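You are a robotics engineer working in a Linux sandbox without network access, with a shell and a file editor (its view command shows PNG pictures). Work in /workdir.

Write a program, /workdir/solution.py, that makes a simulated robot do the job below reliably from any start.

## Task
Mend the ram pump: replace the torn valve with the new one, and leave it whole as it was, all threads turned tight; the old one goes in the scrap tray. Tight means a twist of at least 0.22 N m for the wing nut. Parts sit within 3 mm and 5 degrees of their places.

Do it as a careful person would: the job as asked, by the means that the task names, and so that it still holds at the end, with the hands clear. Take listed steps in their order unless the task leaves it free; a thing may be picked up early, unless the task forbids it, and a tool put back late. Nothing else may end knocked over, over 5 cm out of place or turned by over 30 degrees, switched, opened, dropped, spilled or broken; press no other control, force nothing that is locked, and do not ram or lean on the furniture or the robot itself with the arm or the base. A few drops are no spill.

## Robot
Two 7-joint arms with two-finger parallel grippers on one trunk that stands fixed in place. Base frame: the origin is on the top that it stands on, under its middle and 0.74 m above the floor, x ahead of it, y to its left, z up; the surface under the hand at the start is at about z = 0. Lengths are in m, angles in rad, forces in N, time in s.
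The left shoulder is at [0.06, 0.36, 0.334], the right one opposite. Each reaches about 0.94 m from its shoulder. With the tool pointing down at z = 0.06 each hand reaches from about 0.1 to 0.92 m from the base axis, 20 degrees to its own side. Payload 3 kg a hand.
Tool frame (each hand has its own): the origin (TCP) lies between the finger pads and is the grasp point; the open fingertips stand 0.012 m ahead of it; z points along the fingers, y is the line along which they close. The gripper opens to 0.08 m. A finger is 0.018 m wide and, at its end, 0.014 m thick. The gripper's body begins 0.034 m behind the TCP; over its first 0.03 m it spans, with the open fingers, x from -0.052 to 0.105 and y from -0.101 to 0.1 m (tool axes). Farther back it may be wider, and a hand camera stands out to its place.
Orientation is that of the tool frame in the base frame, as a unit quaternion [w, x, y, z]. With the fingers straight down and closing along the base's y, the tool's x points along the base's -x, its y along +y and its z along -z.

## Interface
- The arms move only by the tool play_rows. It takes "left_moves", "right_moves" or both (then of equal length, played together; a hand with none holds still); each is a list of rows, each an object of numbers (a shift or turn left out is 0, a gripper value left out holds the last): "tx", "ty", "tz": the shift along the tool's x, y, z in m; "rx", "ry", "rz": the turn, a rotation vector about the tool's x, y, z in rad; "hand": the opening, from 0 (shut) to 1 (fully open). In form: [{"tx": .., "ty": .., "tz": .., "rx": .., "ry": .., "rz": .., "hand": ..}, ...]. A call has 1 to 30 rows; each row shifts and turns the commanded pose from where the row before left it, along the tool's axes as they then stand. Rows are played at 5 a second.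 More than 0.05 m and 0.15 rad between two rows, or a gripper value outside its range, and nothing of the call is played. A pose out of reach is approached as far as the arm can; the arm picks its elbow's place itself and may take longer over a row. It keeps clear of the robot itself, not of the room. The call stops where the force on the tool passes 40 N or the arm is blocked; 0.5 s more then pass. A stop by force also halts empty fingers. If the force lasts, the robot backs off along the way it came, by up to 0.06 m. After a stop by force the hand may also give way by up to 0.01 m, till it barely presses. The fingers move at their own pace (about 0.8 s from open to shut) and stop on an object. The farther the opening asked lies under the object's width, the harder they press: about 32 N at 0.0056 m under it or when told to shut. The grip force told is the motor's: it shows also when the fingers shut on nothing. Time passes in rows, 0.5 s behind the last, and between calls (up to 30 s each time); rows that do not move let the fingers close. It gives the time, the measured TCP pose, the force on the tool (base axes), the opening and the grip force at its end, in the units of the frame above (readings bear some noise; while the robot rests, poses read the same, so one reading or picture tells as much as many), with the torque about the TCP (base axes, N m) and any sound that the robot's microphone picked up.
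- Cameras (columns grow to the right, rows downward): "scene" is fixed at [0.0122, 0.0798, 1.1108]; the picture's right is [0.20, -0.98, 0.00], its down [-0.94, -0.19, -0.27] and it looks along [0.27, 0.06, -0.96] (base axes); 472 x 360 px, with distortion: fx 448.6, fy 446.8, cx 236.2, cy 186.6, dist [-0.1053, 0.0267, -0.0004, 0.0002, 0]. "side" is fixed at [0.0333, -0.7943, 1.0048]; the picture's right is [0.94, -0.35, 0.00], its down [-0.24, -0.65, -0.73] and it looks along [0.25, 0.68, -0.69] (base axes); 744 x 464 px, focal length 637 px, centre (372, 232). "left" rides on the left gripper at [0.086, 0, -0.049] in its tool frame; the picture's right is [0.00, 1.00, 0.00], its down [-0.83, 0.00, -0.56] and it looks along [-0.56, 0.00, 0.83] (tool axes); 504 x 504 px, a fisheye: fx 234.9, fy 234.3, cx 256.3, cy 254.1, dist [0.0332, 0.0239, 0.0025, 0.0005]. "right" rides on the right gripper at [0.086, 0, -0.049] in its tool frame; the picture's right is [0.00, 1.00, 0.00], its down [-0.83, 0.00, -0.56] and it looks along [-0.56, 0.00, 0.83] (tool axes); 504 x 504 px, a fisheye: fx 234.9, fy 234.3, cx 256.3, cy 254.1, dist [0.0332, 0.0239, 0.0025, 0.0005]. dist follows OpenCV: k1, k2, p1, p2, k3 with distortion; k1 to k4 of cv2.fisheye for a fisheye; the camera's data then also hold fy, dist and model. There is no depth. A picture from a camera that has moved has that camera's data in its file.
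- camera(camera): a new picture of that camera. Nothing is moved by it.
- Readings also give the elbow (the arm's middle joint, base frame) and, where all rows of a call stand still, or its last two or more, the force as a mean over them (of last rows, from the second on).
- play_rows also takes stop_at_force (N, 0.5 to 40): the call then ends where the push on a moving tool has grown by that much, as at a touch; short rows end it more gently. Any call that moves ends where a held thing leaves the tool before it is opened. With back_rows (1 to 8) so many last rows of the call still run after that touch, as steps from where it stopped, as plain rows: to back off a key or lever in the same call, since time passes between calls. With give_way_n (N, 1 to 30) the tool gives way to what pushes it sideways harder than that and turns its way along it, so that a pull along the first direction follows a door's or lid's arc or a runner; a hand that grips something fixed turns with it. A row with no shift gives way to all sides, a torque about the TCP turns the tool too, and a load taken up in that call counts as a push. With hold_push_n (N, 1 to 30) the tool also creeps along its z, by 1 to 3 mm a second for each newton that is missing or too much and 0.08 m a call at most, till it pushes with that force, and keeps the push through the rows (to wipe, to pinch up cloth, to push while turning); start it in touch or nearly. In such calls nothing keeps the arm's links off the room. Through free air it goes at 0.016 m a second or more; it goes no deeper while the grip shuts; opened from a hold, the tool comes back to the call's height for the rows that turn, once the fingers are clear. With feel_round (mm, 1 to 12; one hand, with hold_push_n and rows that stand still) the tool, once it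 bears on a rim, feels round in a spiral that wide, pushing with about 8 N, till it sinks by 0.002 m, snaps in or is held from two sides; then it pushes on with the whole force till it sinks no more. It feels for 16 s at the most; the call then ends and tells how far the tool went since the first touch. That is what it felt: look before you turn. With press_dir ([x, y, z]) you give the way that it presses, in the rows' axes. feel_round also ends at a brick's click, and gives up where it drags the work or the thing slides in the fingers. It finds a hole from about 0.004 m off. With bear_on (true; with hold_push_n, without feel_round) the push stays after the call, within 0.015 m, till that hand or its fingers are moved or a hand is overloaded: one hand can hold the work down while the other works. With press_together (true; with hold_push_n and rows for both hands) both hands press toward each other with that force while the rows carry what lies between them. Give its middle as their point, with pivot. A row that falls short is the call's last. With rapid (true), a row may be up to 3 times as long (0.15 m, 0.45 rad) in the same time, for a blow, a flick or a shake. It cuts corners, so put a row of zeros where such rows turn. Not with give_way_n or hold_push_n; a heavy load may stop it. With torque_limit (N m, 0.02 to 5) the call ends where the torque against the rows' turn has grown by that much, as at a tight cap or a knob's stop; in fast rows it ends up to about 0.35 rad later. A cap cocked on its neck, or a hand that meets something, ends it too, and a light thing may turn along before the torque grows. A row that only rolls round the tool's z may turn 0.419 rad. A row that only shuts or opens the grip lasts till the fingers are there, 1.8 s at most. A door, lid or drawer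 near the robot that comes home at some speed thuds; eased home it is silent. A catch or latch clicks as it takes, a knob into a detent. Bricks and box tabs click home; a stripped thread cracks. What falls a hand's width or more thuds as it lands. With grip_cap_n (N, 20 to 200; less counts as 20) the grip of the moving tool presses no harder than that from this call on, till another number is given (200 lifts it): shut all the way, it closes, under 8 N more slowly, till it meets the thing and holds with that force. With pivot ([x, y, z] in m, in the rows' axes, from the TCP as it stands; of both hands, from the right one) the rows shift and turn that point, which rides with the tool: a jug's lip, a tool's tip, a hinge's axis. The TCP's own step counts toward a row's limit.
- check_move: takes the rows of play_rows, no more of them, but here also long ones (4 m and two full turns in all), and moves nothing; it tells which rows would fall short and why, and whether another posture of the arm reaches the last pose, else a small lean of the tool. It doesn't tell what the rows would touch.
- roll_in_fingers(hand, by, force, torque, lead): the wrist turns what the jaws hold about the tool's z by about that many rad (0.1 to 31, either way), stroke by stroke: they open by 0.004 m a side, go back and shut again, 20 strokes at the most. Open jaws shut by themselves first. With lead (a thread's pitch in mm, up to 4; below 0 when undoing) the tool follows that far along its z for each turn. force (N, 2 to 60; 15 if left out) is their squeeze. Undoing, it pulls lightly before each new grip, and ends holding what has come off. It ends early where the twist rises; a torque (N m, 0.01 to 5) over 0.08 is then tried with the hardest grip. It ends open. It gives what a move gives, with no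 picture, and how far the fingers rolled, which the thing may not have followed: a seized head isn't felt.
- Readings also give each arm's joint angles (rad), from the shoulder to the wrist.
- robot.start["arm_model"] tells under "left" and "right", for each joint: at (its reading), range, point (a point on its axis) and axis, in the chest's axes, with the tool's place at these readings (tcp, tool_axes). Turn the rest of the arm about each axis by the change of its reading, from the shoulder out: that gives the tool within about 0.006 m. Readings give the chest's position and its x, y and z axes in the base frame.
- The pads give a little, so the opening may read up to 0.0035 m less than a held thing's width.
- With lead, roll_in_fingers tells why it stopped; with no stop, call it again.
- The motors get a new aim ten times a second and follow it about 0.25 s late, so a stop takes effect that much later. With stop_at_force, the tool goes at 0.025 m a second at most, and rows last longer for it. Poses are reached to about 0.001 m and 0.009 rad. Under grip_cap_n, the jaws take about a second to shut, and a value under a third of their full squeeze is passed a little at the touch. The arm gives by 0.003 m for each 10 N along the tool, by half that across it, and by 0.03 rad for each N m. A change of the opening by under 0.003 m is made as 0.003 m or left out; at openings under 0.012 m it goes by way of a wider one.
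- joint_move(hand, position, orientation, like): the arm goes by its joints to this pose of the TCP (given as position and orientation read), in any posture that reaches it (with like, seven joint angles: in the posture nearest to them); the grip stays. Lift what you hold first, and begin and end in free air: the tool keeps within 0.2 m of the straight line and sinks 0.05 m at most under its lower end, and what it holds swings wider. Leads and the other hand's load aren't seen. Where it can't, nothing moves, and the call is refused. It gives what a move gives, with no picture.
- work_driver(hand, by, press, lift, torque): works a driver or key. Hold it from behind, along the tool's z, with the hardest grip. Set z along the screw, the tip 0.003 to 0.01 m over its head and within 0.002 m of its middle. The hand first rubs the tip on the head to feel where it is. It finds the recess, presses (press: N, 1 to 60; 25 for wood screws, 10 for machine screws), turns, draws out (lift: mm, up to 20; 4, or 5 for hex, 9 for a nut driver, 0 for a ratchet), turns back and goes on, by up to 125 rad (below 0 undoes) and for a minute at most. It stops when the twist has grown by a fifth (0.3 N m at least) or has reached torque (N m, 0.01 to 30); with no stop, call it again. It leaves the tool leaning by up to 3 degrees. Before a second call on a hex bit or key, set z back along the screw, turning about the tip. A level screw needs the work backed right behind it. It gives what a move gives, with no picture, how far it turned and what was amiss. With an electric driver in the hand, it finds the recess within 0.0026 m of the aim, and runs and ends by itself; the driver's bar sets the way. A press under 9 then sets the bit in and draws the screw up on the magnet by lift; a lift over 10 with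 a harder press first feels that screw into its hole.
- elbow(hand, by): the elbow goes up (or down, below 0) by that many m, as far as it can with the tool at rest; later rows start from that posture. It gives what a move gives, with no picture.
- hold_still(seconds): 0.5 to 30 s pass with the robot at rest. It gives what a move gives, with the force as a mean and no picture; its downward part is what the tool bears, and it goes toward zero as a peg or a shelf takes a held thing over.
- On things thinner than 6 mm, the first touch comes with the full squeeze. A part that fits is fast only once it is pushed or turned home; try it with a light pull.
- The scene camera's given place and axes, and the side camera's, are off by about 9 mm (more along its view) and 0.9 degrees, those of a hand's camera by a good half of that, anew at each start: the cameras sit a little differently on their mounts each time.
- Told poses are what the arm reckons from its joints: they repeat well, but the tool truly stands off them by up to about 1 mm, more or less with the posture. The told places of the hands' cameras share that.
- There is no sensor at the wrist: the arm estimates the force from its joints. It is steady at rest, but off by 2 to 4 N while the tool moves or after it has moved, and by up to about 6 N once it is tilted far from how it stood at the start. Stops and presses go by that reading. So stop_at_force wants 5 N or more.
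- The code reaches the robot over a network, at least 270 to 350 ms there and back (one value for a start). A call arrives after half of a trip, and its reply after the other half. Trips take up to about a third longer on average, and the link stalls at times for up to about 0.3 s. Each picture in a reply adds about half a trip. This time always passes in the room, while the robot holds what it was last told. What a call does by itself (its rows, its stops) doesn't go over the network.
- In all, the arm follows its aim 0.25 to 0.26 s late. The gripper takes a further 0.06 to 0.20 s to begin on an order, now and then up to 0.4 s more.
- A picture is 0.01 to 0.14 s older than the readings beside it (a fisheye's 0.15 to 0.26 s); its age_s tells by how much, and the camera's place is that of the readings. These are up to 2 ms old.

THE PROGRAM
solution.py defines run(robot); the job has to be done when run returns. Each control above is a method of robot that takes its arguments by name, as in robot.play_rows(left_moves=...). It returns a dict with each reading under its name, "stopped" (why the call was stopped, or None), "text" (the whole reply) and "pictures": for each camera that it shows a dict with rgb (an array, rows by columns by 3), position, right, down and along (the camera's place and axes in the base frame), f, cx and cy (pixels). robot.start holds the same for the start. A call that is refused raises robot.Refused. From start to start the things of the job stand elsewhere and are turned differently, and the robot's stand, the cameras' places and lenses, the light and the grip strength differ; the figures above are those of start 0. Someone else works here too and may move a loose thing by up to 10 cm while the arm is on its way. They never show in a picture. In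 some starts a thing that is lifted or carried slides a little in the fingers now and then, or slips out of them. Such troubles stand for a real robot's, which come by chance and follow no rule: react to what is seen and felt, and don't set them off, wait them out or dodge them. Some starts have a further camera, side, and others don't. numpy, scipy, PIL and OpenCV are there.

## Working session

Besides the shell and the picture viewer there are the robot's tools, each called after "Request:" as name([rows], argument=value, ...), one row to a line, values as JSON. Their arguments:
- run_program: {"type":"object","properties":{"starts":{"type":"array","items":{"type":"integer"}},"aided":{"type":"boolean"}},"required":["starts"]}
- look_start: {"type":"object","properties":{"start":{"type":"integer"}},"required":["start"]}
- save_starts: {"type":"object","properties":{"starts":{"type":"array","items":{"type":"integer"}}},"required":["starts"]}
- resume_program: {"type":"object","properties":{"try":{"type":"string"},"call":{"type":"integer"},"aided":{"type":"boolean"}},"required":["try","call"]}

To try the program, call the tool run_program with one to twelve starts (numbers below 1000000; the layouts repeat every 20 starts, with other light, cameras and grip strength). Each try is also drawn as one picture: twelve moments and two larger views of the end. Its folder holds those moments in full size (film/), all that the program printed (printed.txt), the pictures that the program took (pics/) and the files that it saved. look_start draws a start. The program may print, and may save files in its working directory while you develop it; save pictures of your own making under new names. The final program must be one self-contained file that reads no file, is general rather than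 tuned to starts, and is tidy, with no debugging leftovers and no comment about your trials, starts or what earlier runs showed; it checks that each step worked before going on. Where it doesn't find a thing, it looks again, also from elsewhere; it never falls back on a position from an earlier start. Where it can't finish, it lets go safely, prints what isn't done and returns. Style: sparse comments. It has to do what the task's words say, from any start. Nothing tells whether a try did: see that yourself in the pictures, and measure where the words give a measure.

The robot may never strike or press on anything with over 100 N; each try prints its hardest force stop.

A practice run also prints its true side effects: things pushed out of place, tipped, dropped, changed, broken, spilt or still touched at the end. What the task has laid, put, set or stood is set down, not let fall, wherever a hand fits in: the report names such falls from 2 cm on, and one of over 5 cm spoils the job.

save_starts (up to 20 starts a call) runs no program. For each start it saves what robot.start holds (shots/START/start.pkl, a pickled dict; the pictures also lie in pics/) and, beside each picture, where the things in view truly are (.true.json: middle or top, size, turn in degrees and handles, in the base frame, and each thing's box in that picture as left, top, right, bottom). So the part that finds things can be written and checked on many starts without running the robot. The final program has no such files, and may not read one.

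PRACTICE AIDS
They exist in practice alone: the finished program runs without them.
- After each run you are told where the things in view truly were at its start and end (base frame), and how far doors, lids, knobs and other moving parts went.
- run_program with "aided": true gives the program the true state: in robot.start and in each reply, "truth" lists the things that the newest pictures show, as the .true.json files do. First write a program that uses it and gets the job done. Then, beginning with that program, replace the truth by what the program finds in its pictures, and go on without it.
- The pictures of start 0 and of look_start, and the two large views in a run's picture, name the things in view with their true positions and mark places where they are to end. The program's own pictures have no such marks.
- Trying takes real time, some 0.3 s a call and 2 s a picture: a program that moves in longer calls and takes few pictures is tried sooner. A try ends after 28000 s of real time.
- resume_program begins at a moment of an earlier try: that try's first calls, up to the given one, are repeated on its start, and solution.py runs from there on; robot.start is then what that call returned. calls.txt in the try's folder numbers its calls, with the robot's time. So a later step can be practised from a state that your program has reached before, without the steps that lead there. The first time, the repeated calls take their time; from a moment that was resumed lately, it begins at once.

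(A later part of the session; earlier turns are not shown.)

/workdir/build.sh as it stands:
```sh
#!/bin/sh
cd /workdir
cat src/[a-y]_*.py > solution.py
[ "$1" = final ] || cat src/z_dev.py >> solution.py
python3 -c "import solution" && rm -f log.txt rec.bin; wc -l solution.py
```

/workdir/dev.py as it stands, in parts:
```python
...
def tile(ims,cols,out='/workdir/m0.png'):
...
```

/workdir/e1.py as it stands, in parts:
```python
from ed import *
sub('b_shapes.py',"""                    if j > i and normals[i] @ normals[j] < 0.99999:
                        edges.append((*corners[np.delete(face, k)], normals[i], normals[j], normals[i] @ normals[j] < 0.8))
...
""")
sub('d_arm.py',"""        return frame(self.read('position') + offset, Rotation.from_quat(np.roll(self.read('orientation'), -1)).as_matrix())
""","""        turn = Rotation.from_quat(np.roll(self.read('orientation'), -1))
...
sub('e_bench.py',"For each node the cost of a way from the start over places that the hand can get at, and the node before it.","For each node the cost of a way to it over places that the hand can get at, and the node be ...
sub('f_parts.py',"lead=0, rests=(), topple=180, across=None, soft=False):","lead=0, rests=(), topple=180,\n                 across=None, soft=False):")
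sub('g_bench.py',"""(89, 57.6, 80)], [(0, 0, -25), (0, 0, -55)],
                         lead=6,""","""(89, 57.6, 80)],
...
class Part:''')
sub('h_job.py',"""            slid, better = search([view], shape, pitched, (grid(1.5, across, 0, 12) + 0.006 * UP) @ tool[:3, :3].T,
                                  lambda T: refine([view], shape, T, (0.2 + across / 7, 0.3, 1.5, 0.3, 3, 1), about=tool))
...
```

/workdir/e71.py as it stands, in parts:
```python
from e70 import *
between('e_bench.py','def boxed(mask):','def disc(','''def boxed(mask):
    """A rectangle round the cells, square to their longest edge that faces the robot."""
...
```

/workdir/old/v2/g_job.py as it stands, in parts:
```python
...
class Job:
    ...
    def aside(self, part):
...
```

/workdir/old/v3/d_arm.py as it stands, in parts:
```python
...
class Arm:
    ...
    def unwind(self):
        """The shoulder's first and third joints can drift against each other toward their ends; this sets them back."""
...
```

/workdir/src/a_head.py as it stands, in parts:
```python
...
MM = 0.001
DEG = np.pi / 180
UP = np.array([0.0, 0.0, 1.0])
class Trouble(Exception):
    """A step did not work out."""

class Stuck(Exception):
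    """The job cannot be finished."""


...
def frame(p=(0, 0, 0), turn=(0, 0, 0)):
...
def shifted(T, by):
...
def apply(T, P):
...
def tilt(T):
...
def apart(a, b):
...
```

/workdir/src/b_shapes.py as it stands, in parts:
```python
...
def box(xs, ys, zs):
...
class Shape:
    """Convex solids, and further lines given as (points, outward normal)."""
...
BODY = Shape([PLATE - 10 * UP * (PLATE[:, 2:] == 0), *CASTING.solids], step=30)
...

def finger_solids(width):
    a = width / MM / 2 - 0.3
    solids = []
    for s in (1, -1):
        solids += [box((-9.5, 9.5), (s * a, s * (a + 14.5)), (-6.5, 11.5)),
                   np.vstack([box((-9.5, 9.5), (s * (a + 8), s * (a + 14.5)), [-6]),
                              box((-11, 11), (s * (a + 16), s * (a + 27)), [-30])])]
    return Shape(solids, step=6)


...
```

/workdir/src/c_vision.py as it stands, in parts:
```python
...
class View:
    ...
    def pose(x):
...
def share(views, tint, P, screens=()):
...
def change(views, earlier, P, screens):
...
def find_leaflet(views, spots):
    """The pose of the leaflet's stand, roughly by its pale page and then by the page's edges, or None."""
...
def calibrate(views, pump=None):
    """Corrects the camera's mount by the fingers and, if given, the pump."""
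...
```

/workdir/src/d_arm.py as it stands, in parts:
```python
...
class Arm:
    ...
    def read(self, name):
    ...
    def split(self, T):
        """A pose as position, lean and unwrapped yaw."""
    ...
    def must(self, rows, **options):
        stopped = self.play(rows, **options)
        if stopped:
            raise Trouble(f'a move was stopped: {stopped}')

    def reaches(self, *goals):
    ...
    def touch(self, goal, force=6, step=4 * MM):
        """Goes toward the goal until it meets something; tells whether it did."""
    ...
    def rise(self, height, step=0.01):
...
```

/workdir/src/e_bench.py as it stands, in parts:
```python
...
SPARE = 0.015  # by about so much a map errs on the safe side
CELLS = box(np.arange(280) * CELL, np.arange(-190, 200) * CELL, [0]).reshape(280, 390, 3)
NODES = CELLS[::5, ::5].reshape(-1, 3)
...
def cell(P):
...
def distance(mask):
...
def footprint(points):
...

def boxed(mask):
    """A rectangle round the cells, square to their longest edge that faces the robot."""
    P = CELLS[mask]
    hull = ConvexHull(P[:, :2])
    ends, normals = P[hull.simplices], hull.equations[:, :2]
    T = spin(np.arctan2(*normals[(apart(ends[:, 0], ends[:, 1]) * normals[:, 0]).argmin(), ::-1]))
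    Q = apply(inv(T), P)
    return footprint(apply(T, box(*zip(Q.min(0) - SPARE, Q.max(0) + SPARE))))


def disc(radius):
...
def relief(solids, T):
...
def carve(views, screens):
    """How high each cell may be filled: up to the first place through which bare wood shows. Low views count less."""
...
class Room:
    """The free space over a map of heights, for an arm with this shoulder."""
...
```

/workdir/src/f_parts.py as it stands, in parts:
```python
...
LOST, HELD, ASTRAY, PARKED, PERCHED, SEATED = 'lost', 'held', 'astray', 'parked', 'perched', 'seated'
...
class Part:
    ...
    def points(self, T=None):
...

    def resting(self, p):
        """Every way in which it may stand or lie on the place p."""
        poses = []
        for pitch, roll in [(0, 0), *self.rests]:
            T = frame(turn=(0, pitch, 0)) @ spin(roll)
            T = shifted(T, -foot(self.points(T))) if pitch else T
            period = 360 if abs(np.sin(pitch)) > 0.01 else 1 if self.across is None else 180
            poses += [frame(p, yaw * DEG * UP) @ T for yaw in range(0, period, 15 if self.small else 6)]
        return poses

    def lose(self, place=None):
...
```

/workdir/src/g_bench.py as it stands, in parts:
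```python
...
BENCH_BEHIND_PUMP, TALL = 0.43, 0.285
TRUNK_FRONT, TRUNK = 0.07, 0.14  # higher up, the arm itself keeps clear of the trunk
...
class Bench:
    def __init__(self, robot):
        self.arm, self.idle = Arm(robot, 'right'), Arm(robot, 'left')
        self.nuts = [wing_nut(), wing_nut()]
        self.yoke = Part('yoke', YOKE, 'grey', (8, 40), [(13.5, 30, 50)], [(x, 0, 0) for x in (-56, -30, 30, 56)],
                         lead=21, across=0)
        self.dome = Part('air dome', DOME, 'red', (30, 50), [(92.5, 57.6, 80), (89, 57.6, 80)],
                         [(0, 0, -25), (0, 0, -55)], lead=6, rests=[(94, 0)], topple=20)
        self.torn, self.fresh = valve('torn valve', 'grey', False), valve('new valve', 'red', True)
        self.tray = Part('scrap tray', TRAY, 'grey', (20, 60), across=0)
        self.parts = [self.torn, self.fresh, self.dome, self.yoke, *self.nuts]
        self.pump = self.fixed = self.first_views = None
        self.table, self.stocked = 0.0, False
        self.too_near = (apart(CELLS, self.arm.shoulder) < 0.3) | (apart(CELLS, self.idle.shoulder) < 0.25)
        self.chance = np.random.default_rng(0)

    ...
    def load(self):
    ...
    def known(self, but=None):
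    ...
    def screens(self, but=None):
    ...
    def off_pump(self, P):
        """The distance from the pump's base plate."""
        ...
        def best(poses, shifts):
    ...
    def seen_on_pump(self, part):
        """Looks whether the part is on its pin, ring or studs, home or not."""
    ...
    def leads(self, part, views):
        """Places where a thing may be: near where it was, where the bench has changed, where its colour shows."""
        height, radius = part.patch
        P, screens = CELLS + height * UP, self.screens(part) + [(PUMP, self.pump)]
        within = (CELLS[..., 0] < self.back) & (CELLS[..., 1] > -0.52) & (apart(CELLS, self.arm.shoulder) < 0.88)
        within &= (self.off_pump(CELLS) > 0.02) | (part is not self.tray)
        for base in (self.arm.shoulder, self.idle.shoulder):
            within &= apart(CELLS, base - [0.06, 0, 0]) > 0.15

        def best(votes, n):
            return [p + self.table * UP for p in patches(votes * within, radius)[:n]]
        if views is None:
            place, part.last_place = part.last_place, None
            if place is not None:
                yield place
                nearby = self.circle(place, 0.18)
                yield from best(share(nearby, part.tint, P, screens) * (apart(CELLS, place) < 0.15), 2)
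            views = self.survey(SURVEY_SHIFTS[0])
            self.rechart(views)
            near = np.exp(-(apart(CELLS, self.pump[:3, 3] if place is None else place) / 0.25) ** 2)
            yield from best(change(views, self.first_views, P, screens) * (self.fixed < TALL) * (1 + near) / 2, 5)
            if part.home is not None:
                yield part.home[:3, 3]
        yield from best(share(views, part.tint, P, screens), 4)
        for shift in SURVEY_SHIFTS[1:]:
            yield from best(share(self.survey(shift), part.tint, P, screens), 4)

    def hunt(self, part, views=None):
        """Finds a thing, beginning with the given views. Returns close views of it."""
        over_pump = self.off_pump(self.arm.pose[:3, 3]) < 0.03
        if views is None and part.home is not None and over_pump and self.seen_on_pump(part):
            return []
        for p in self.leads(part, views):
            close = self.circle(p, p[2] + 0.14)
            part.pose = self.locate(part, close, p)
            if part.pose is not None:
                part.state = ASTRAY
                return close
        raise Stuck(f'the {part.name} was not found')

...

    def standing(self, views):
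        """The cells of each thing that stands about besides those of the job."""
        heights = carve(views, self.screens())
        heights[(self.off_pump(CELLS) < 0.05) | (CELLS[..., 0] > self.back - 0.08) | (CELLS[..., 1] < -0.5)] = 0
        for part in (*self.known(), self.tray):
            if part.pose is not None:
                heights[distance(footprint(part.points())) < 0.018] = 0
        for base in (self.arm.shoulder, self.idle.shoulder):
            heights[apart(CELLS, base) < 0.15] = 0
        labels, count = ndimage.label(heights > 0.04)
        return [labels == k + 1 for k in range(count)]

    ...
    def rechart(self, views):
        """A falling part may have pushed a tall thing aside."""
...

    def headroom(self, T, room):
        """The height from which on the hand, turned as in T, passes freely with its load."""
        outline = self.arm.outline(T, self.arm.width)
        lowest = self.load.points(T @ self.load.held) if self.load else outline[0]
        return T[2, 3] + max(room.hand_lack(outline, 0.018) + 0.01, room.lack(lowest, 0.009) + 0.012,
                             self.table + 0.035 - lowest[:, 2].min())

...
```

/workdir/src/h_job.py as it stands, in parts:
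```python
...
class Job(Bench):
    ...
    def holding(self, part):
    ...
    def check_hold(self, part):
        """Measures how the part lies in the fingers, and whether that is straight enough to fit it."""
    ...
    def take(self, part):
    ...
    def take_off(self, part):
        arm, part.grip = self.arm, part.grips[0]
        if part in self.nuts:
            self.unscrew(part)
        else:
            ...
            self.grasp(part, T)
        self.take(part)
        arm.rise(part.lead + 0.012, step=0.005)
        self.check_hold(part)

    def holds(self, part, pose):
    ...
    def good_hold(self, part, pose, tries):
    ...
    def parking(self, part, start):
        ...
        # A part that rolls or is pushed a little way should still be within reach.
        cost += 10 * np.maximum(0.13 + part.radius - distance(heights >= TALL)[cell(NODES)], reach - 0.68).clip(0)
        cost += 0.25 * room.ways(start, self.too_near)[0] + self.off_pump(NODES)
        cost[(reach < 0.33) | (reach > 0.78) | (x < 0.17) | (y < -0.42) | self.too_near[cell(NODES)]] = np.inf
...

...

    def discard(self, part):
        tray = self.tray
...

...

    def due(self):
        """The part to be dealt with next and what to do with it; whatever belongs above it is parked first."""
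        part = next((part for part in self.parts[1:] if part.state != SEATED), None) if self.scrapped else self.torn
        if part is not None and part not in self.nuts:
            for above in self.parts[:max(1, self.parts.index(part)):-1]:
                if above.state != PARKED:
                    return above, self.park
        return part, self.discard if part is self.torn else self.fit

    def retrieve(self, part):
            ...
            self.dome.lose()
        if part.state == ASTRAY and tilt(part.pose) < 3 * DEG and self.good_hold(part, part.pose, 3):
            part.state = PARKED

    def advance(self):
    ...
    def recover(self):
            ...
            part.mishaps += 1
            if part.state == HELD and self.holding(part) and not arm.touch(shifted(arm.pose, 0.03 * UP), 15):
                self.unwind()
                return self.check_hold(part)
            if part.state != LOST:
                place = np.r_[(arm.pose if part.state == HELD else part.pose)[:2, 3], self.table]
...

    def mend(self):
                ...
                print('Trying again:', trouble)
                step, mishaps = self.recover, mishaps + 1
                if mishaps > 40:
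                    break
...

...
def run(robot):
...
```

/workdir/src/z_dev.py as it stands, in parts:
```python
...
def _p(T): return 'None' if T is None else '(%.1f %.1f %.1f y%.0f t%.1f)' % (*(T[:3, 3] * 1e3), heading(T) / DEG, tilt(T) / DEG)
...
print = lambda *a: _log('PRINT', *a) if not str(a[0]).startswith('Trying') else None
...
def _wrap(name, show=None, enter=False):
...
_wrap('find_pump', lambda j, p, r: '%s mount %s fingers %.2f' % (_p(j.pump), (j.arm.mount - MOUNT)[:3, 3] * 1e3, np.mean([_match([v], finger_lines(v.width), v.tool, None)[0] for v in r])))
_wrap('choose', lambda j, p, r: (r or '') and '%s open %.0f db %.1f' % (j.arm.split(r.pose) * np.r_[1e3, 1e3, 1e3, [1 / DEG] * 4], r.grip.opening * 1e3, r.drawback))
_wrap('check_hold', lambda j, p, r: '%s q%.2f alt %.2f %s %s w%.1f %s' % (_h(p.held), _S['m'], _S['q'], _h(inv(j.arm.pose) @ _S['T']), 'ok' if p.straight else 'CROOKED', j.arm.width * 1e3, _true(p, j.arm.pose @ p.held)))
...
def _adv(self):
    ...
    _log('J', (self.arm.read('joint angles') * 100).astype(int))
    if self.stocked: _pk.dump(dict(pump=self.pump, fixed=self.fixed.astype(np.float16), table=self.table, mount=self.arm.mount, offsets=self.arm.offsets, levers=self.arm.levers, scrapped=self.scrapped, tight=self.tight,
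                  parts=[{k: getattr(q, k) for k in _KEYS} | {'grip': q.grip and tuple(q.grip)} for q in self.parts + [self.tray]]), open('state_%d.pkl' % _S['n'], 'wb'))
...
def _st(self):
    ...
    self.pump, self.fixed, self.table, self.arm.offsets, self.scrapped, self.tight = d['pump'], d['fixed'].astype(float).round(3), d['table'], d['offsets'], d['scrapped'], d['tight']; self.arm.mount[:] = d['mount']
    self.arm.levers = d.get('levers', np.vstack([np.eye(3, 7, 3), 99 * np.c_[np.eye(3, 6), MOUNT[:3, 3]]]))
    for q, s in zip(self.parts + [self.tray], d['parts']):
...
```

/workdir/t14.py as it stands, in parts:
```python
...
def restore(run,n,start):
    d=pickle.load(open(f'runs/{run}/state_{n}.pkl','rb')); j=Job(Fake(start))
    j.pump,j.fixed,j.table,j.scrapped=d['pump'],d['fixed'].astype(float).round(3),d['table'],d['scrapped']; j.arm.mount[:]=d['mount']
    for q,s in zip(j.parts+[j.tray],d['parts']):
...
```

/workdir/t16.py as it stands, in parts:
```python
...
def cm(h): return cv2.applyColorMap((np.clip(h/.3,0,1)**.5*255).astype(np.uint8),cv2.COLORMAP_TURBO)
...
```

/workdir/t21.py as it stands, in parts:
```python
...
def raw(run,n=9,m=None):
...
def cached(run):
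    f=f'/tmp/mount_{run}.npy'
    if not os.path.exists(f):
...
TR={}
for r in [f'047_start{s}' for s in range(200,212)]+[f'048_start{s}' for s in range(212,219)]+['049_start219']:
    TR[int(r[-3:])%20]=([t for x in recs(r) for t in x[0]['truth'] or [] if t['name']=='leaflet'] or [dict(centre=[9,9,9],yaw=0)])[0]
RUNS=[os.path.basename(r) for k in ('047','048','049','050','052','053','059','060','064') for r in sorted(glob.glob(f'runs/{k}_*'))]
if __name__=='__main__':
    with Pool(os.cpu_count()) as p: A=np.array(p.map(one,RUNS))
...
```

```bash
cd /workdir && python3 - <<'E'
def sub(p,a,b):
    p='src/'+p; s=open(p).read(); assert s.count(a)==1,(p,a,s.count(a)); open(p,'w').write(s.replace(a,b))
def between(p,a,b,new):
    p='src/'+p; s=open(p).read(); i=s.index(a); k=s.index(b,i); open(p,'w').write(s[:i]+new+s[k:])
between('b_shapes.py','PAGE = ','\n\ndef finger_solids',"""LEAFLET = Shape([], [([(-97, -211, 6), (-97, 211, 6), (54, 211, 268), (54, -211, 268), (-97, -211, 6)], UP)], 6)
STAND = box((-97, 97), (-211, 211), [0])
""")
between('e_bench.py','def boxed','def disc','')
between('g_bench.py','    def standing(self','    def headroom','''    def chart_leaflet(self, views):
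        """Adds the leaflet's slope to its map; a falling part may push it aside."""
        T = find_leaflet(views, CELLS[60:240:7, ::7].reshape(-1, 3) + self.table * UP)
        if T is not None:
            slope = np.interp(apply(inv(T), CELLS)[..., 0], (-0.097, 0.054), (0.02, TALL))
            self.leaflet = np.maximum(self.leaflet, cv2.dilate(slope * footprint(apply(T, STAND * MM)), disc(SPARE)))

    def chart(self, views):
        """Maps what stays put. Thin or pale tops do not show, so things count as tall, wide ones as taller still."""
        self.chart_leaflet(views)
        heights = carve(views, self.screens()) * (distance(self.leaflet > 0) > 0.02 if self.leaflet.any() else 1)
        heights[(self.off_pump(CELLS) < 0.05) | (CELLS[..., 0] > self.back - 0.08) | (CELLS[..., 1] < -0.5)] = 0
        for part in (*self.known(), self.tray):
            if part.pose is not None:
                heights[distance(footprint(part.points())) < 0.018] = 0
        for base in (self.arm.shoulder, self.idle.shoulder):
            heights[apart(CELLS, base) < 0.15] = 0
        labels, count = ndimage.label(heights > 0.04)
        layers, grey = [(CELLS[..., 0] > self.back) * 1.0], share(views, 'grey', CELLS + 0.02 * UP)
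        for blob in (labels == k + 1 for k in range(count)):
            (x, y), radius = cv2.minEnclosingCircle(CELLS[blob][:, :2].astype(np.float32))
            shadow = x < self.pump[0, 3] and grey[blob].mean() > 0.5
            if x < TRUNK_FRONT or shadow:
                layers.append(TRUNK * footprint(CELLS[blob]) * (CELLS[..., 0] < TRUNK_FRONT))
            elif radius > 0.06:
                layers.append(TALL * (distance(footprint(CELLS[blob])) < SPARE))
            else:
                layers.append(0.19 * (apart(CELLS, (x, y, 0)) < radius))
        self.fixed = np.max(layers, axis=0)

    def room(self, but=None, trim=0.0):
        layers = [cv2.erode(np.maximum(self.fixed, self.leaflet), disc(trim)), relief(BODY.solids, self.pump)]
        layers += [relief(part.shape.solids, part.pose) for part in self.known(but)]
        if self.tray.pose is not None:
            rim = footprint(self.tray.points())
            layers.append((rim ^ ndimage.binary_erosion(rim, iterations=3)) * self.tray.points()[:, 2].max())
        heights = np.max(layers, axis=0)
        return Room(np.where(heights > 0, heights, self.table), self.arm.shoulder)

''')
sub('g_bench.py',"        self.table, self.stocked = 0.0, False\n","        self.table, self.leaflet, self.stocked = 0.0, np.zeros(CELLS.shape[:2]), False\n")
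sub('g_bench.py',"self.rechart(views)","self.chart_leaflet(views)")
sub('g_bench.py',"""            yield from best(change(views, self.first_views, P, screens) * (self.fixed < TALL) * (1 + near) / 2, 5)
""","""            bare = (self.fixed < TALL) & (self.leaflet < 0.08)
            yield from best(change(views, self.first_views, P, screens) * bare * (1 + near) / 2, 5)
""")
sub('g_bench.py',"""        over_pump = self.off_pump(self.arm.pose[:3, 3]) < 0.03
        if views is None and part.home is not None and over_pump and self.seen_on_pump(part):
""","""        at_pump = part.last_place is None or self.off_pump(self.arm.pose[:3, 3]) < 0.03
        if views is None and part.home is not None and at_pump and self.seen_on_pump(part):
""")
sub('g_bench.py',"""                part.state = ASTRAY
                return close
""","""                part.state = PERCHED if part.over_home() else ASTRAY
                return close
""")
sub('f_parts.py',"""    def resting(self, p):""","""    def over_home(self):
        if self.home is None or tilt(self.pose) > 15 * DEG:
            return False
        off = (self.pose - self.home)[:3, 3]
        return norm(off[:2]) < 5 * MM and abs(off[2]) < 0.035

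    def resting(self, p):""")
sub('h_job.py',"""        cost += 10 * np.maximum(0.13 + part.radius - distance(heights >= TALL)[cell(NODES)], reach - 0.68).clip(0)
""","""        walls = (heights >= TALL) | (self.leaflet > 0)
        cost += 10 * np.maximum(0.13 + part.radius - distance(walls)[cell(NODES)], reach - 0.68).clip(0)
""")
sub('h_job.py',"""        self.take(part)
        arm.rise(part.lead + 0.012, step=0.005)
        self.check_hold(part)
""","""        if arm.touch(shifted(arm.pose, (part.lead + 0.012) * UP), 20, 5 * MM):
            pass
""") if 0 else None
E
sed -n '/def take_off/,/def holds/p' src/h_job.py
```

```text
    def take_off(self, part):
        arm, part.grip = self.arm, part.grips[0]
        if part in self.nuts:
            self.unscrew(part)
        else:
            T = tool_at(apply(part.pose, part.grip.height * UP), self.pump_yaw(part))
            arm.grip(part.grip.opening)
            self.travel(shifted(T, 0.035 * UP), within=0.5 * MM)
            self.grasp(part, T)
        self.take(part)
        arm.rise(part.lead + 0.012, step=0.005)
        self.check_hold(part)

    def holds(self, part, pose):
```

```bash
cd /workdir && python3 - <<'E'
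def sub(p,a,b):
    p='src/'+p; s=open(p).read(); assert s.count(a)==1,(p,a,s.count(a)); open(p,'w').write(s.replace(a,b))
sub('h_job.py',"""    def due(self):
""","""    def above(self, part):
        \"\"\"The parts that belong above this one, from the top down.\"\"\"
        return [] if part in (None, *self.nuts) else self.parts[:max(1, self.parts.index(part)):-1]

    def due(self):
""")
sub('h_job.py',"""        if part is not None and part not in self.nuts:
            for above in self.parts[:max(1, self.parts.index(part)):-1]:
                if above.state != PARKED:
                    return above, self.park
""","""        for other in self.above(part):
            if other.state != PARKED:
                return other, self.park
""")
sub('h_job.py',"""        if part.state == ASTRAY and tilt(part.pose) < 3 * DEG and self.good_hold(part, part.pose, 3):
            part.state = PARKED
""","""        if part.state == ASTRAY and tilt(part.pose) < 3 * DEG and self.off_pump(part.pose[:3, 3]) > 0:
            part.state = PARKED if self.good_hold(part, part.pose, 3) else ASTRAY
""")
sub('h_job.py',"""            if part.state == HELD and self.holding(part) and not arm.touch(shifted(arm.pose, 0.03 * UP), 15):
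                self.unwind()
                return self.check_hold(part)
""","""            if part.state == HELD and self.holding(part):
                if not arm.touch(shifted(arm.pose, 0.03 * UP), 15):
                    self.unwind()
                    return self.check_hold(part)
                for other in self.above(part):  # one of them may still hold it down
                    other.lose(other.last_place if other.pose is None else other.pose[:3, 3])
""")
sub('h_job.py',"step, mishaps = self.recover, mishaps + 1\n","step, mishaps = self.recover, mishaps + (6 if isinstance(trouble, Knock) else 1)\n")
sub('a_head.py','''class Stuck(''','''class Knock(Trouble):
    """The hand ran into something."""


class Stuck(''')
sub('d_arm.py',"""            raise Trouble(f'a move was stopped: {stopped}')
""","""            raise (Knock if 'force' in stopped else Trouble)(f'a move was stopped: {stopped}')
""")
sub('z_dev.py',"fixed=self.fixed.astype(np.float16),","fixed=self.fixed.astype(np.float16), leaflet=self.leaflet.astype(np.float16),")
sub('z_dev.py',"    self.arm.levers = d.get(","    self.leaflet = d.get('leaflet', self.leaflet).astype(float)\n    self.arm.levers = d.get(")
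E
sed -i "s/j.arm.mount\[:\]=d\['mount'\]/j.arm.mount[:]=d['mount']; j.leaflet=d.get('leaflet',j.leaflet).astype(float)/" t14.py
sed -n 50,100p mc.py; cat > t22.py <<'E'
from t21 import *
def one(run):
    n=int(run.split('start')[1])%20
    V=raw(run,17,np.load(f'/tmp/mount_{run}.npy')); ref=([f'047_start{s}' for s in range(200,212)]+[f'048_start{s}' for s in range(212,219)]+['049_start219'])[n]
    j=restore(ref,min(int(f.split('_')[-1][:-4]) for f in glob.glob(f'runs/{ref}/state_*')),n)
    j.pump=calibrate(V[:9],calibrate(V[:9],j.pump)); j.chart(V[:9]); j.chart(V)
    t=TR[n]; L=footprint(apply(frame((*t['centre'][:2],0),t['yaw']*DEG*UP),box((-.21,.21),(-.0965,.0965),[0])))
    im=cm(j.room().heights); im[L^ndimage.binary_erosion(L)]=255
    oil=j.pump[:3,3]+[.13,-.2,0]; O=apart(CELLS,oil)<.033
    im=np.ascontiguousarray(cv2.resize(im[::-1,::-1],None,fx=.6,fy=.6,interpolation=cv2.INTER_AREA)); cv2.putText(im,run[-3:],(2,12),0,.4,(255,255,255))
    return im,(L&(j.leaflet==0)).sum(),(j.fixed[O]>=.19).mean()
if __name__=='__main__':
    with Pool(2) as p: out=p.map(one,RUNS)
    print('leaflet cells missed',[(r[-3:],o[1]) for r,o in zip(RUNS,out) if o[1]]); print('oiler cover',[(r[-3:],round(o[2],2)) for r,o in zip(RUNS,out) if o[2]<.95])
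    tile([o[0] for o in out[-36:]],6,'m1.png'); pickle.dump(out,open('/tmp/maps.pkl','wb'))
E
time python3 t22.py
```

```text
    real=footprint(apply(j.pump,box((-.163,.13),(-.055,.055),[0])))|(apart(CELLS,j.pump[:3,3]+[.13,-.2,0])<.036)|footprint(j.tray.points())|(CELLS[...,0]>px+.44)|(CELLS[...,1]<-.53)
    if 'leaflet' in T: real|=footprint(leaf(T['leaflet']))
    for b in (j.arm.shoulder,j.idle.shoulder): real|=footprint(box((b[0]-.16,b[0]+.075),(b[1]-.1,b[1]+.1),[0]))
    real|=apart(CELLS,(0,0,0))<.06
    places=[]
    for part in park_all(j):
        home=part.pose; places.append((part.name,home[:2,3],getattr(part,'lean',0))); blocked=real.copy()
        for o in j.known(part):
            if not o.on_pump: blocked|=footprint(o.points())
        blocked=distance(blocked)<.006
        for k in range(N):
            for _ in range(30):
                a,r=rng.uniform(0,2*np.pi),rng.uniform(.05,.1); part.pose=shifted(home,(r*np.cos(a),r*np.sin(a),0))
                if not (footprint(part.points())&blocked).any(): break
            else: continue
            out.append((run,part.name,tier(j,part),part.pose[:2,3].copy(),heading(part.pose)))
    im=cm(j.fixed); im[real&~ndimage.binary_erosion(real)]=(160,160,160); im=cv2.resize(im,None,fx=1,fy=1,interpolation=0)
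    for n,p,l in places: cv2.circle(im,tuple(int(c) for c in cell(np.r_[p,0])[::-1]),4,dict(w=(0,200,255),y=(200,200,200),a=(255,0,255),n=(255,128,0))[n[0]],1)
    for _,n,t,p,_ in out: cv2.circle(im,tuple(int(c) for c in cell(np.r_[p,0])[::-1]),2 if t!='good' else 0,dict(g=(0,255,0),a=(255,255,0),o=(255,255,0),d=(0,255,255),N=(255,255,255))[t[0]],-1)
    return out,im[::-1,::-1][:,40:360],places
if __name__=='__main__':
    N=int(sys.argv[1]); t0=time.time()
    with Pool(os.cpu_count()) as p: res=p.map(one,RUNS,1)
    out=[o for r in res for o in r[0]]; pickle.dump(out,open('mc.pkl','wb'))
    import collections
    for n in ('new valve','air dome','yoke','wing nut'): print(n,dict(collections.Counter(o[2] for o in out if o[1]==n)))
    print('leaning parks',[(r[0][0][0][-3:],n,round(l)) for r in res for n,p,l in r[2] if l>3])
    tile([r[1] for r in res],5); print('%.0f s'%(time.time()-t0))
leaflet cells missed []
oiler cover []
real	6m5.915s
user	11m12.532s
sys	0m25.639s
```

View /workdir/m1.png

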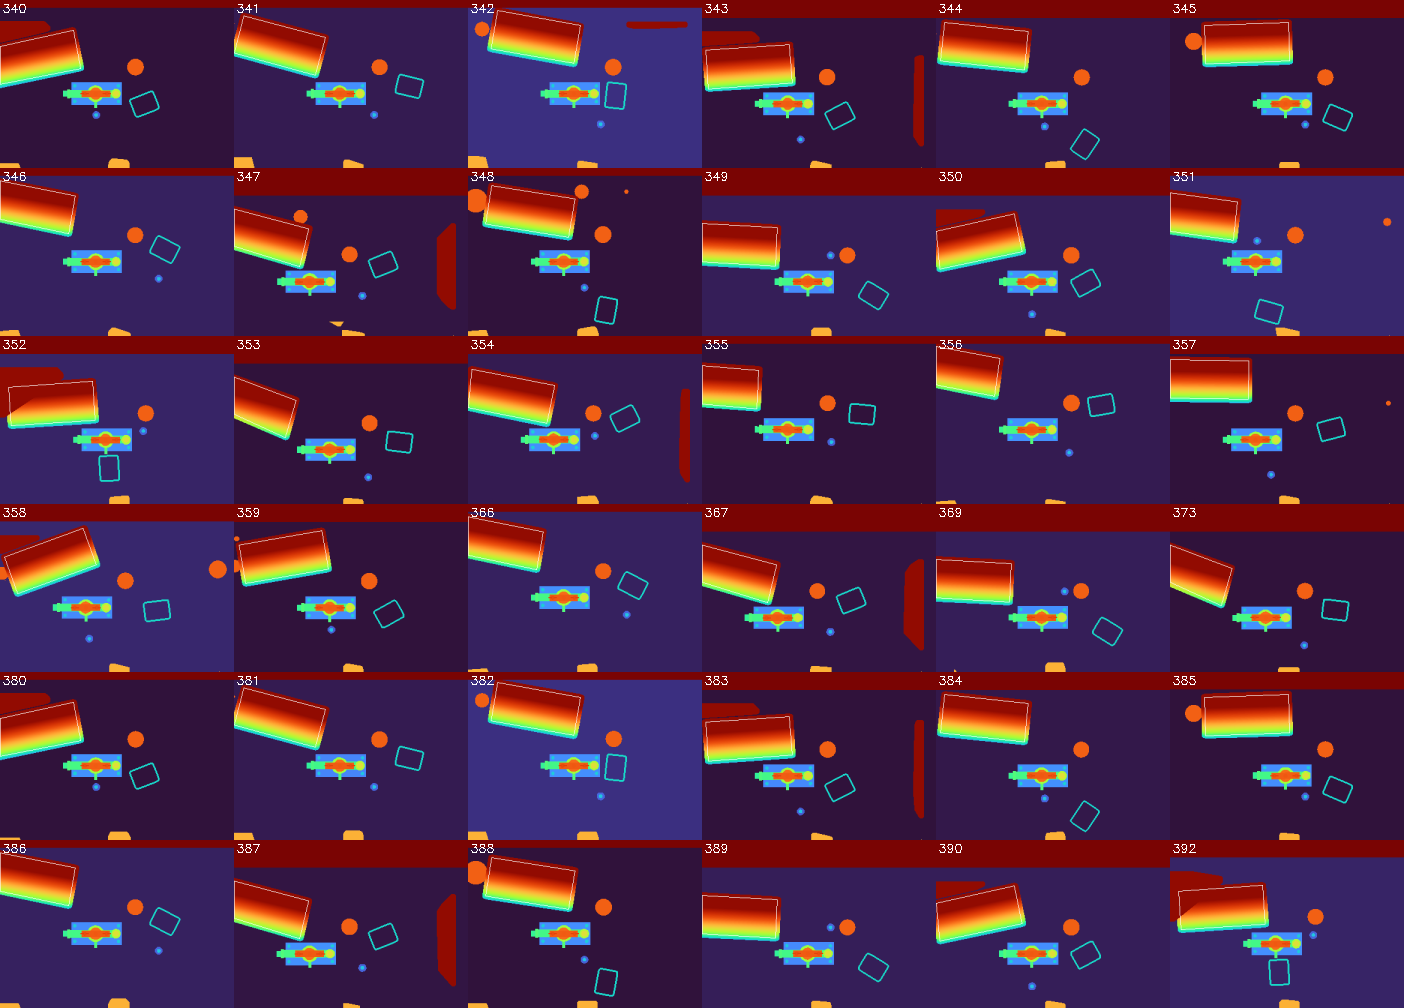

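```bash
cd /workdir && sed -i 's/im=cm(j.fixed)/im=cm(np.maximum(j.fixed,j.leaflet))/' mc.py && timeout 570 python3 mc.py 6
```

```text
new valve {'good': 96, 'any': 13, 'other': 5, 'drag*': 4, 'any*': 2}
air dome {'good': 120}
yoke {'good': 88, 'any': 30, 'drag': 2}
wing nut {'good': 176, 'any': 60, 'good*': 1, 'any*': 1, 'NONE': 1, 'other': 1}
leaning parks []
141 s
```

```bash
cd /workdir && python3 - <<'E'
def sub(p,a,b):
    p='src/'+p; s=open(p).read(); assert s.count(a)==1,(p,a,s.count(a)); open(p,'w').write(s.replace(a,b))
sub('g_bench.py',"(distance(self.leaflet > 0) > 0.02 if self.leaflet.any() else 1)","(cv2.dilate(self.leaflet, disc(0.02)) == 0)")
sub('g_bench.py',"""        T = find_leaflet(views, CELLS[60:240:7, ::7].reshape(-1, 3) + self.table * UP)
""","""        spots = CELLS[::7, ::7] + self.table * UP
        T = find_leaflet(views, spots[(spots[..., 0] > 0.18) & (spots[..., 0] < self.back)])
""")
sub('z_dev.py',"_wrap('choose',","_wrap('chart_leaflet', lambda j, p, r: 'q%.2f %s' % (_S['q'], _p(_S['T'])))\n_wrap('choose',")
E
echo '{"troubles":20,"last":120}' > cfg.json && ./build.sh && cat sm.py
```

```text
1820 solution.py
import sys,glob,re
run=sys.argv[1]; pat=sys.argv[2] if len(sys.argv)>2 else r'!!|INJECTED|END|STOPPED|Error|hunt .*(astray|perched|seated)'
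for d in sorted(glob.glob(f'runs/{run}_start*'),key=lambda d:int(d.split('start')[1])):
    L=open(d+'/log.txt').read().split('\n'); print('==',d.split('_')[1],open(d+'/printed.txt').read().strip().split('\n')[-1][:100])
    for l in L:
        if re.search(pat,l) and 'injected' not in l and not (re.search(r'hunt (\(|None)',l) and int(l.split()[0])<75 and len(sys.argv)<3):
            l=re.sub(r'stopped in row \d+ \(right hand\): |; the commanded pose is now the measured one|a move was stopped: |\(the readings are from.*?\|','',l); print(re.sub(' +',' ',l)[:170])
```

Request:
run_program(starts=[387,327,367,383,392,389,390,353], aided=true)

```text
start 387: the program ran to its end; ended at 1451 s after 1050 calls; force stops 0; side effects: none; picture: runs/066_start387/film.png
truly, at the start (base frame, m): new valve middle [0.2, -0.044, 0.011], turned 165.0 degrees; air dome middle [0.27, 0.22, 0.132], turned -90.0 degrees; yoke bar middle [0.27, 0.22, 0.187], turned -90.0 degrees; wing nut middle [0.27, 0.275, 0.202], turned -90.0 degrees; wing nut middle [0.27, 0.165, 0.202], turned -90.0 degrees; ram scrap top [0.354, -0.147, 0.004], turned -68.0 degrees; leaflet middle [0.49, 0.451, 0.133], turned -104.0 degrees
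truly, at the end (base frame, m): new valve middle [0.271, 0.22, 0.081], turned 69.0 degrees; air dome middle [0.27, 0.22, 0.132], turned -90.0 degrees; yoke bar middle [0.27, 0.22, 0.187], turned -89.0 degrees; wing nut middle [0.27, 0.275, 0.202], turned -96.0 degrees; wing nut middle [0.27, 0.165, 0.202], turned -125.0 degrees; torn valve middle [0.354, -0.145, 0.015], turned -61.0 degrees; ram scrap top [0.354, -0.147, 0.004], turned -68.0 degrees; tin oiler middle [0.4, 0.02, 0.088], turned -86.0 degrees; leaflet middle [0.49, 0.451, 0.133], turned -104.0 degrees

start 327: the program ran to its end; ended at 1483 s after 1020 calls; force stops 0; side effects: none; picture: runs/066_start327/film.png
truly, at the start (base frame, m): new valve middle [0.2, -0.044, 0.011], turned 165.0 degrees; air dome middle [0.27, 0.22, 0.132], turned -90.0 degrees; yoke bar middle [0.27, 0.22, 0.187], turned -90.0 degrees; wing nut middle [0.27, 0.275, 0.202], turned -90.0 degrees; wing nut middle [0.27, 0.165, 0.202], turned -90.0 degrees; ram scrap top [0.354, -0.147, 0.004], turned -68.0 degrees; leaflet middle [0.49, 0.451, 0.133], turned -104.0 degrees; tin oiler middle [0.4, 0.02, 0.088], turned -86.0 degrees
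truly, at the end (base frame, m): new valve middle [0.27, 0.219, 0.081], turned 120.0 degrees; air dome middle [0.269, 0.22, 0.132], turned -90.0 degrees; yoke bar middle [0.269, 0.22, 0.187], turned -90.0 degrees; wing nut middle [0.27, 0.275, 0.202], turned -108.0 degrees; wing nut middle [0.27, 0.165, 0.202], turned -102.0 degrees; torn valve middle [0.355, -0.148, 0.015], turned -84.0 degrees; ram scrap top [0.354, -0.147, 0.004], turned -68.0 degrees; tin oiler middle [0.4, 0.02, 0.088], turned -86.0 degrees; leaflet middle [0.49, 0.451, 0.133], turned -104.0 degrees

start 367: the program ran to its end; ended at 1539 s after 1069 calls; force stops 0; side effects: none; picture: runs/066_start367/film.png
truly, at the start (base frame, m): new valve middle [0.2, -0.044, 0.011], turned 165.0 degrees; air dome middle [0.27, 0.22, 0.132], turned -90.0 degrees; yoke bar middle [0.27, 0.22, 0.187], turned -90.0 degrees; wing nut middle [0.27, 0.275, 0.202], turned -90.0 degrees; wing nut middle [0.27, 0.165, 0.202], turned -90.0 degrees; ram scrap top [0.354, -0.147, 0.004], turned -68.0 degrees; tin oiler middle [0.4, 0.02, 0.088], turned -86.0 degrees; leaflet middle [0.49, 0.451, 0.133], turned -104.0 degrees
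truly, at the end (base frame, m): new valve middle [0.271, 0.219, 0.081], turned 87.0 degrees; air dome middle [0.271, 0.22, 0.132], turned -91.0 degrees; yoke bar middle [0.27, 0.22, 0.187], turned -90.0 degrees; wing nut middle [0.27, 0.275, 0.202], turned -90.0 degrees; wing nut middle [0.27, 0.165, 0.202], turned -117.0 degrees; torn valve middle [0.355, -0.145, 0.015], turned -69.0 degrees; ram scrap top [0.354, -0.147, 0.004], turned -68.0 degrees; tin oiler middle [0.4, 0.02, 0.088], turned -86.0 degrees; leaflet middle [0.49, 0.451, 0.133], turned -104.0 degrees

start 383: the program ran to its end; ended at 1382 s after 955 calls; force stops 0; side effects: none; picture: runs/066_start383/film.png
truly, at the start (base frame, m): new valve middle [0.142, 0.106, 0.011], turned 94.0 degrees; air dome middle [0.32, 0.17, 0.132], turned -90.0 degrees; yoke bar middle [0.32, 0.17, 0.187], turned -90.0 degrees; wing nut middle [0.32, 0.225, 0.202], turned -90.0 degrees; wing nut middle [0.32, 0.115, 0.202], turned -90.0 degrees; ram scrap top [0.26, -0.091, 0.004], turned -62.0 degrees; leaflet middle [0.505, 0.364, 0.133], turned -86.0 degrees; tin oiler middle [0.45, -0.03, 0.088], turned -86.0 degrees
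truly, at the end (base frame, m): new valve middle [0.32, 0.169, 0.081], turned -1.0 degrees; air dome middle [0.321, 0.17, 0.132], turned -91.0 degrees; yoke bar middle [0.32, 0.17, 0.187], turned -90.0 degrees; wing nut middle [0.32, 0.225, 0.203], turned -84.0 degrees; wing nut middle [0.32, 0.115, 0.202], turned -140.0 degrees; torn valve middle [0.261, -0.089, 0.015], turned -69.0 degrees; ram scrap top [0.26, -0.091, 0.004], turned -62.0 degrees; leaflet middle [0.505, 0.364, 0.133], turned -86.0 degrees; tin oiler middle [0.45, -0.03, 0.088], turned -86.0 degrees; scrap tray middle [0.26, -0.091, 0.014], turned -62.0 degrees

start 392: the program ran to its end; ended at 1576 s after 1061 calls; force stops 0; side effects: none; picture: runs/066_start392/film.png
truly, at the start (base frame, m): new valve middle [0.363, -0.119, 0.011], turned -154.0 degrees; air dome middle [0.32, 0.07, 0.132], turned -90.0 degrees; yoke bar middle [0.32, 0.07, 0.187], turned -90.0 degrees; wing nut middle [0.32, 0.125, 0.202], turned -90.0 degrees; wing nut middle [0.32, 0.015, 0.202], turned -90.0 degrees; ram scrap top [0.176, 0.053, 0.004], turned 3.0 degrees; leaflet middle [0.5, 0.339, 0.133], turned -86.0 degrees
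truly, at the end (base frame, m): new valve middle [0.32, 0.07, 0.081], turned -76.0 degrees; air dome middle [0.321, 0.07, 0.132], turned -90.0 degrees; yoke bar middle [0.32, 0.071, 0.187], turned -90.0 degrees; wing nut middle [0.32, 0.125, 0.202], turned -109.0 degrees; wing nut middle [0.32, 0.015, 0.202], turned -117.0 degrees; torn valve middle [0.178, 0.054, 0.015], turned -94.0 degrees; ram scrap top [0.176, 0.053, 0.004], turned 3.0 degrees; scrap tray middle [0.176, 0.053, 0.014], turned 3.0 degrees; tin oiler middle [0.45, -0.13, 0.088], turned -86.0 degrees; leaflet middle [0.5, 0.339, 0.133], turned -86.0 degrees

start 389: the program ran to its end; ended at 1652 s after 1135 calls; force stops 0; side effects: none; picture: runs/066_start389/film.png
truly, at the start (base frame, m): new valve middle [0.401, -0.044, 0.011], turned -125.0 degrees; air dome middle [0.27, 0.07, 0.132], turned -90.0 degrees; yoke bar middle [0.27, 0.07, 0.187], turned -90.0 degrees; wing nut middle [0.27, 0.125, 0.202], turned -90.0 degrees; wing nut middle [0.27, 0.015, 0.202], turned -90.0 degrees; ram scrap top [0.2, -0.259, 0.004], turned -121.0 degrees; leaflet middle [0.454, 0.436, 0.133], turned -93.0 degrees
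truly, at the end (base frame, m): new valve middle [0.271, 0.07, 0.081], turned 132.0 degrees; air dome middle [0.27, 0.07, 0.132], turned -91.0 degrees; yoke bar middle [0.27, 0.07, 0.187], turned -90.0 degrees; wing nut middle [0.27, 0.125, 0.202], turned -124.0 degrees; wing nut middle [0.27, 0.015, 0.202], turned -107.0 degrees; torn valve middle [0.213, -0.24, 0.015], turned -98.0 degrees; ram scrap top [0.2, -0.259, 0.004], turned -121.0 degrees; tin oiler middle [0.4, -0.13, 0.088], turned -86.0 degrees

start 390: the program ran to its end; ended at 1517 s after 1034 calls; force stops 0; side effects: none; picture: runs/066_start390/film.png
truly, at the start (base frame, m): new valve middle [0.107, 0.118, 0.011], turned -169.0 degrees; air dome middle [0.27, 0.12, 0.132], turned -90.0 degrees; yoke bar middle [0.27, 0.12, 0.187], turned -90.0 degrees; wing nut middle [0.27, 0.175, 0.202], turned -90.0 degrees; wing nut middle [0.27, 0.065, 0.202], turned -90.0 degrees; ram scrap top [0.262, -0.15, 0.004], turned -61.0 degrees; leaflet middle [0.472, 0.393, 0.133], turned -78.0 degrees; tin oiler middle [0.4, -0.08, 0.088], turned -86.0 degrees
truly, at the end (base frame, m): new valve middle [0.27, 0.12, 0.081], turned 21.0 degrees; air dome middle [0.27, 0.12, 0.132], turned -90.0 degrees; yoke bar middle [0.269, 0.121, 0.187], turned -90.0 degrees; wing nut middle [0.27, 0.175, 0.202], turned -111.0 degrees; wing nut middle [0.27, 0.065, 0.202], turned -108.0 degrees; torn valve middle [0.261, -0.149, 0.015], turned -24.0 degrees; ram scrap top [0.262, -0.15, 0.004], turned -61.0 degrees; tin oiler middle [0.4, -0.08, 0.088], turned -86.0 degrees; leaflet middle [0.472, 0.393, 0.133], turned -78.0 degrees; scrap tray middle [0.262, -0.15, 0.014], turned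 -61.0 degrees

start 353: the program ran to its end; ended at 1683 s after 1264 calls; force stops 0; side effects: none; picture: runs/066_start353/film.png
truly, at the start (base frame, m): new valve middle [0.132, -0.074, 0.011], turned 72.0 degrees; air dome middle [0.27, 0.12, 0.132], turned -90.0 degrees; yoke bar middle [0.27, 0.12, 0.187], turned -90.0 degrees; wing nut middle [0.27, 0.175, 0.202], turned -90.0 degrees; wing nut middle [0.27, 0.065, 0.202], turned -90.0 degrees; ram scrap top [0.307, -0.225, 0.004], turned -97.0 degrees; tin oiler middle [0.4, -0.08, 0.088], turned -86.0 degrees
truly, at the end (base frame, m): new valve middle [0.27, 0.121, 0.081], turned 115.0 degrees; air dome middle [0.27, 0.12, 0.132], turned -91.0 degrees; yoke bar middle [0.27, 0.12, 0.187], turned -90.0 degrees; wing nut middle [0.27, 0.175, 0.202], turned -121.0 degrees; wing nut middle [0.27, 0.065, 0.202], turned -114.0 degrees; torn valve middle [0.308, -0.224, 0.015], turned -174.0 degrees; ram scrap top [0.307, -0.225, 0.004], turned -97.0 degrees; tin oiler middle [0.4, -0.08, 0.088], turned -86.0 degrees; leaflet middle [0.482, 0.517, 0.133], turned -106.0 degrees
```

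```bash
cd /workdir && cat cfg.json && ls runs | tail -9 && python3 sm.py 066 '!!|END|STOPPED|Error|chart_leaflet|PRINT' | cut -c1-175
```

```text
{"troubles":20,"last":120}
065_start387
066_start327
066_start353
066_start367
066_start383
066_start387
066_start389
066_start390
066_start392
== start327 
 35 54 chart_leaflet q0.80 (490.4 450.5 -0.1 y-13 t0.0)
 68 100 chart_leaflet q0.78 (490.5 450.5 -0.1 y-13 t0.0)
1020 1483 PRINT The pump is mended.
1020 1483 END cpu 40
== start353 
 35 49 chart_leaflet q0.79 (481.5 516.1 -0.2 y-15 t0.0)
 68 96 chart_leaflet q0.08 (340.7 -289.7 -0.2 y-12 t0.0)
 476 688 !! TROUBLE in lower_home : the held thing left the tool | q0.71 tool (133.0 -39.9 125.9 y-79 t179.7) w 0.0 [ 60 -25 88 293 48 42 -75]
 482 695 !! MOVED new valve [132. -74. 36.] [156. -20. 12.]
 562 797 !! UNWIND [ 41 -56 12 228 6 141 51] None
 617 857 !! TROUBLE in park : the arm fell short of its way | q0.30 tool (246.2 -54.4 112.4 y-157 t157.8) w 0.023 [ 130 28 -70 265 -177 -56 206]
 652 859 !! TROUBLE in park : the arm finds no way | q0.33 tool (245.6 -55.9 117.8 y-156 t157.6) w 0.023 [ 131 26 -72 265 -179 -56 206]
 708 913 !! UNWIND [ 42 -56 11 228 6 141 51] None
1264 1683 PRINT The pump is mended.
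1264 1683 END cpu 61
== start367 
 35 50 chart_leaflet q0.79 (490.2 450.8 -0.4 y-13 t0.0)
 68 96 chart_leaflet q0.77 (490.3 450.8 -0.4 y-13 t0.0)
 529 776 !! TROUBLE in lower_home : the air dome has slid in the fingers | q0.68 tool (270.4 220.0 179.7 y-125 t179.8) w 0.0568 [126 38 -3 195 2 79 24]
1069 1539 PRINT The pump is mended.
1069 1539 END cpu 43
== start383 
 35 52 chart_leaflet q0.80 (505.0 364.1 -0.8 y4 t0.0)
 68 99 chart_leaflet q0.77 (505.1 364.0 -0.8 y4 t0.0)
 955 1382 PRINT The pump is mended.
 955 1382 END cpu 39
== start387 
 35 50 chart_leaflet q0.76 (489.1 451.4 0.3 y-13 t0.0)
 68 96 chart_leaflet q0.73 (489.1 451.4 0.3 y-13 t0.0)
 471 663 !! MOVED new valve [200. -44. 11.] [108. -31. 11.]
 471 663 !! TROUBLE in confirm : the new valve is not where it should be | q0.35 tool (199.9 -43.2 65.1 y-45 t179.9) w 0.036 [ 110 11 4 287 -3 15 -117]
1050 1451 PRINT The pump is mended.
1050 1451 END cpu 43
== start389 
 35 54 chart_leaflet q0.77 (454.5 435.5 -0.6 y-3 t0.0)
 55 90 !! UNWIND [ 41 -56 12 228 6 141 51] None
 73 112 chart_leaflet q0.75 (454.5 435.4 -0.6 y-3 t0.0)
 461 692 !! UNWIND [ 44 -56 11 228 5 141 52] None
 753 1115 !! TROUBLE in pick_up : the held thing left the tool | q0.63 tool (569.9 75.3 39.6 y-92 t179.7) w 0.018 [ 63 78 8 170 -8 66 -78]
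1135 1652 PRINT The pump is mended.
1135 1652 END cpu 49
== start390 
 35 50 chart_leaflet q0.84 (471.6 391.4 0.1 y12 t0.0)
 68 98 chart_leaflet q0.79 (471.7 391.4 0.1 y12 t0.0)
 210 316 !! UNWIND [ 42 -56 12 228 6 141 51] None
1034 1516 PRINT The pump is mended.
1034 1516 END cpu 40
== start392 
 35 53 chart_leaflet q0.80 (500.5 338.3 -0.1 y4 t0.0)
 72 107 chart_leaflet q0.76 (500.5 338.3 -0.1 y4 t0.0)
 530 806 !! UNWIND [ 41 -56 12 228 7 141 51] None
1061 1575 PRINT The pump is mended.
1061 1575 END cpu 43
```

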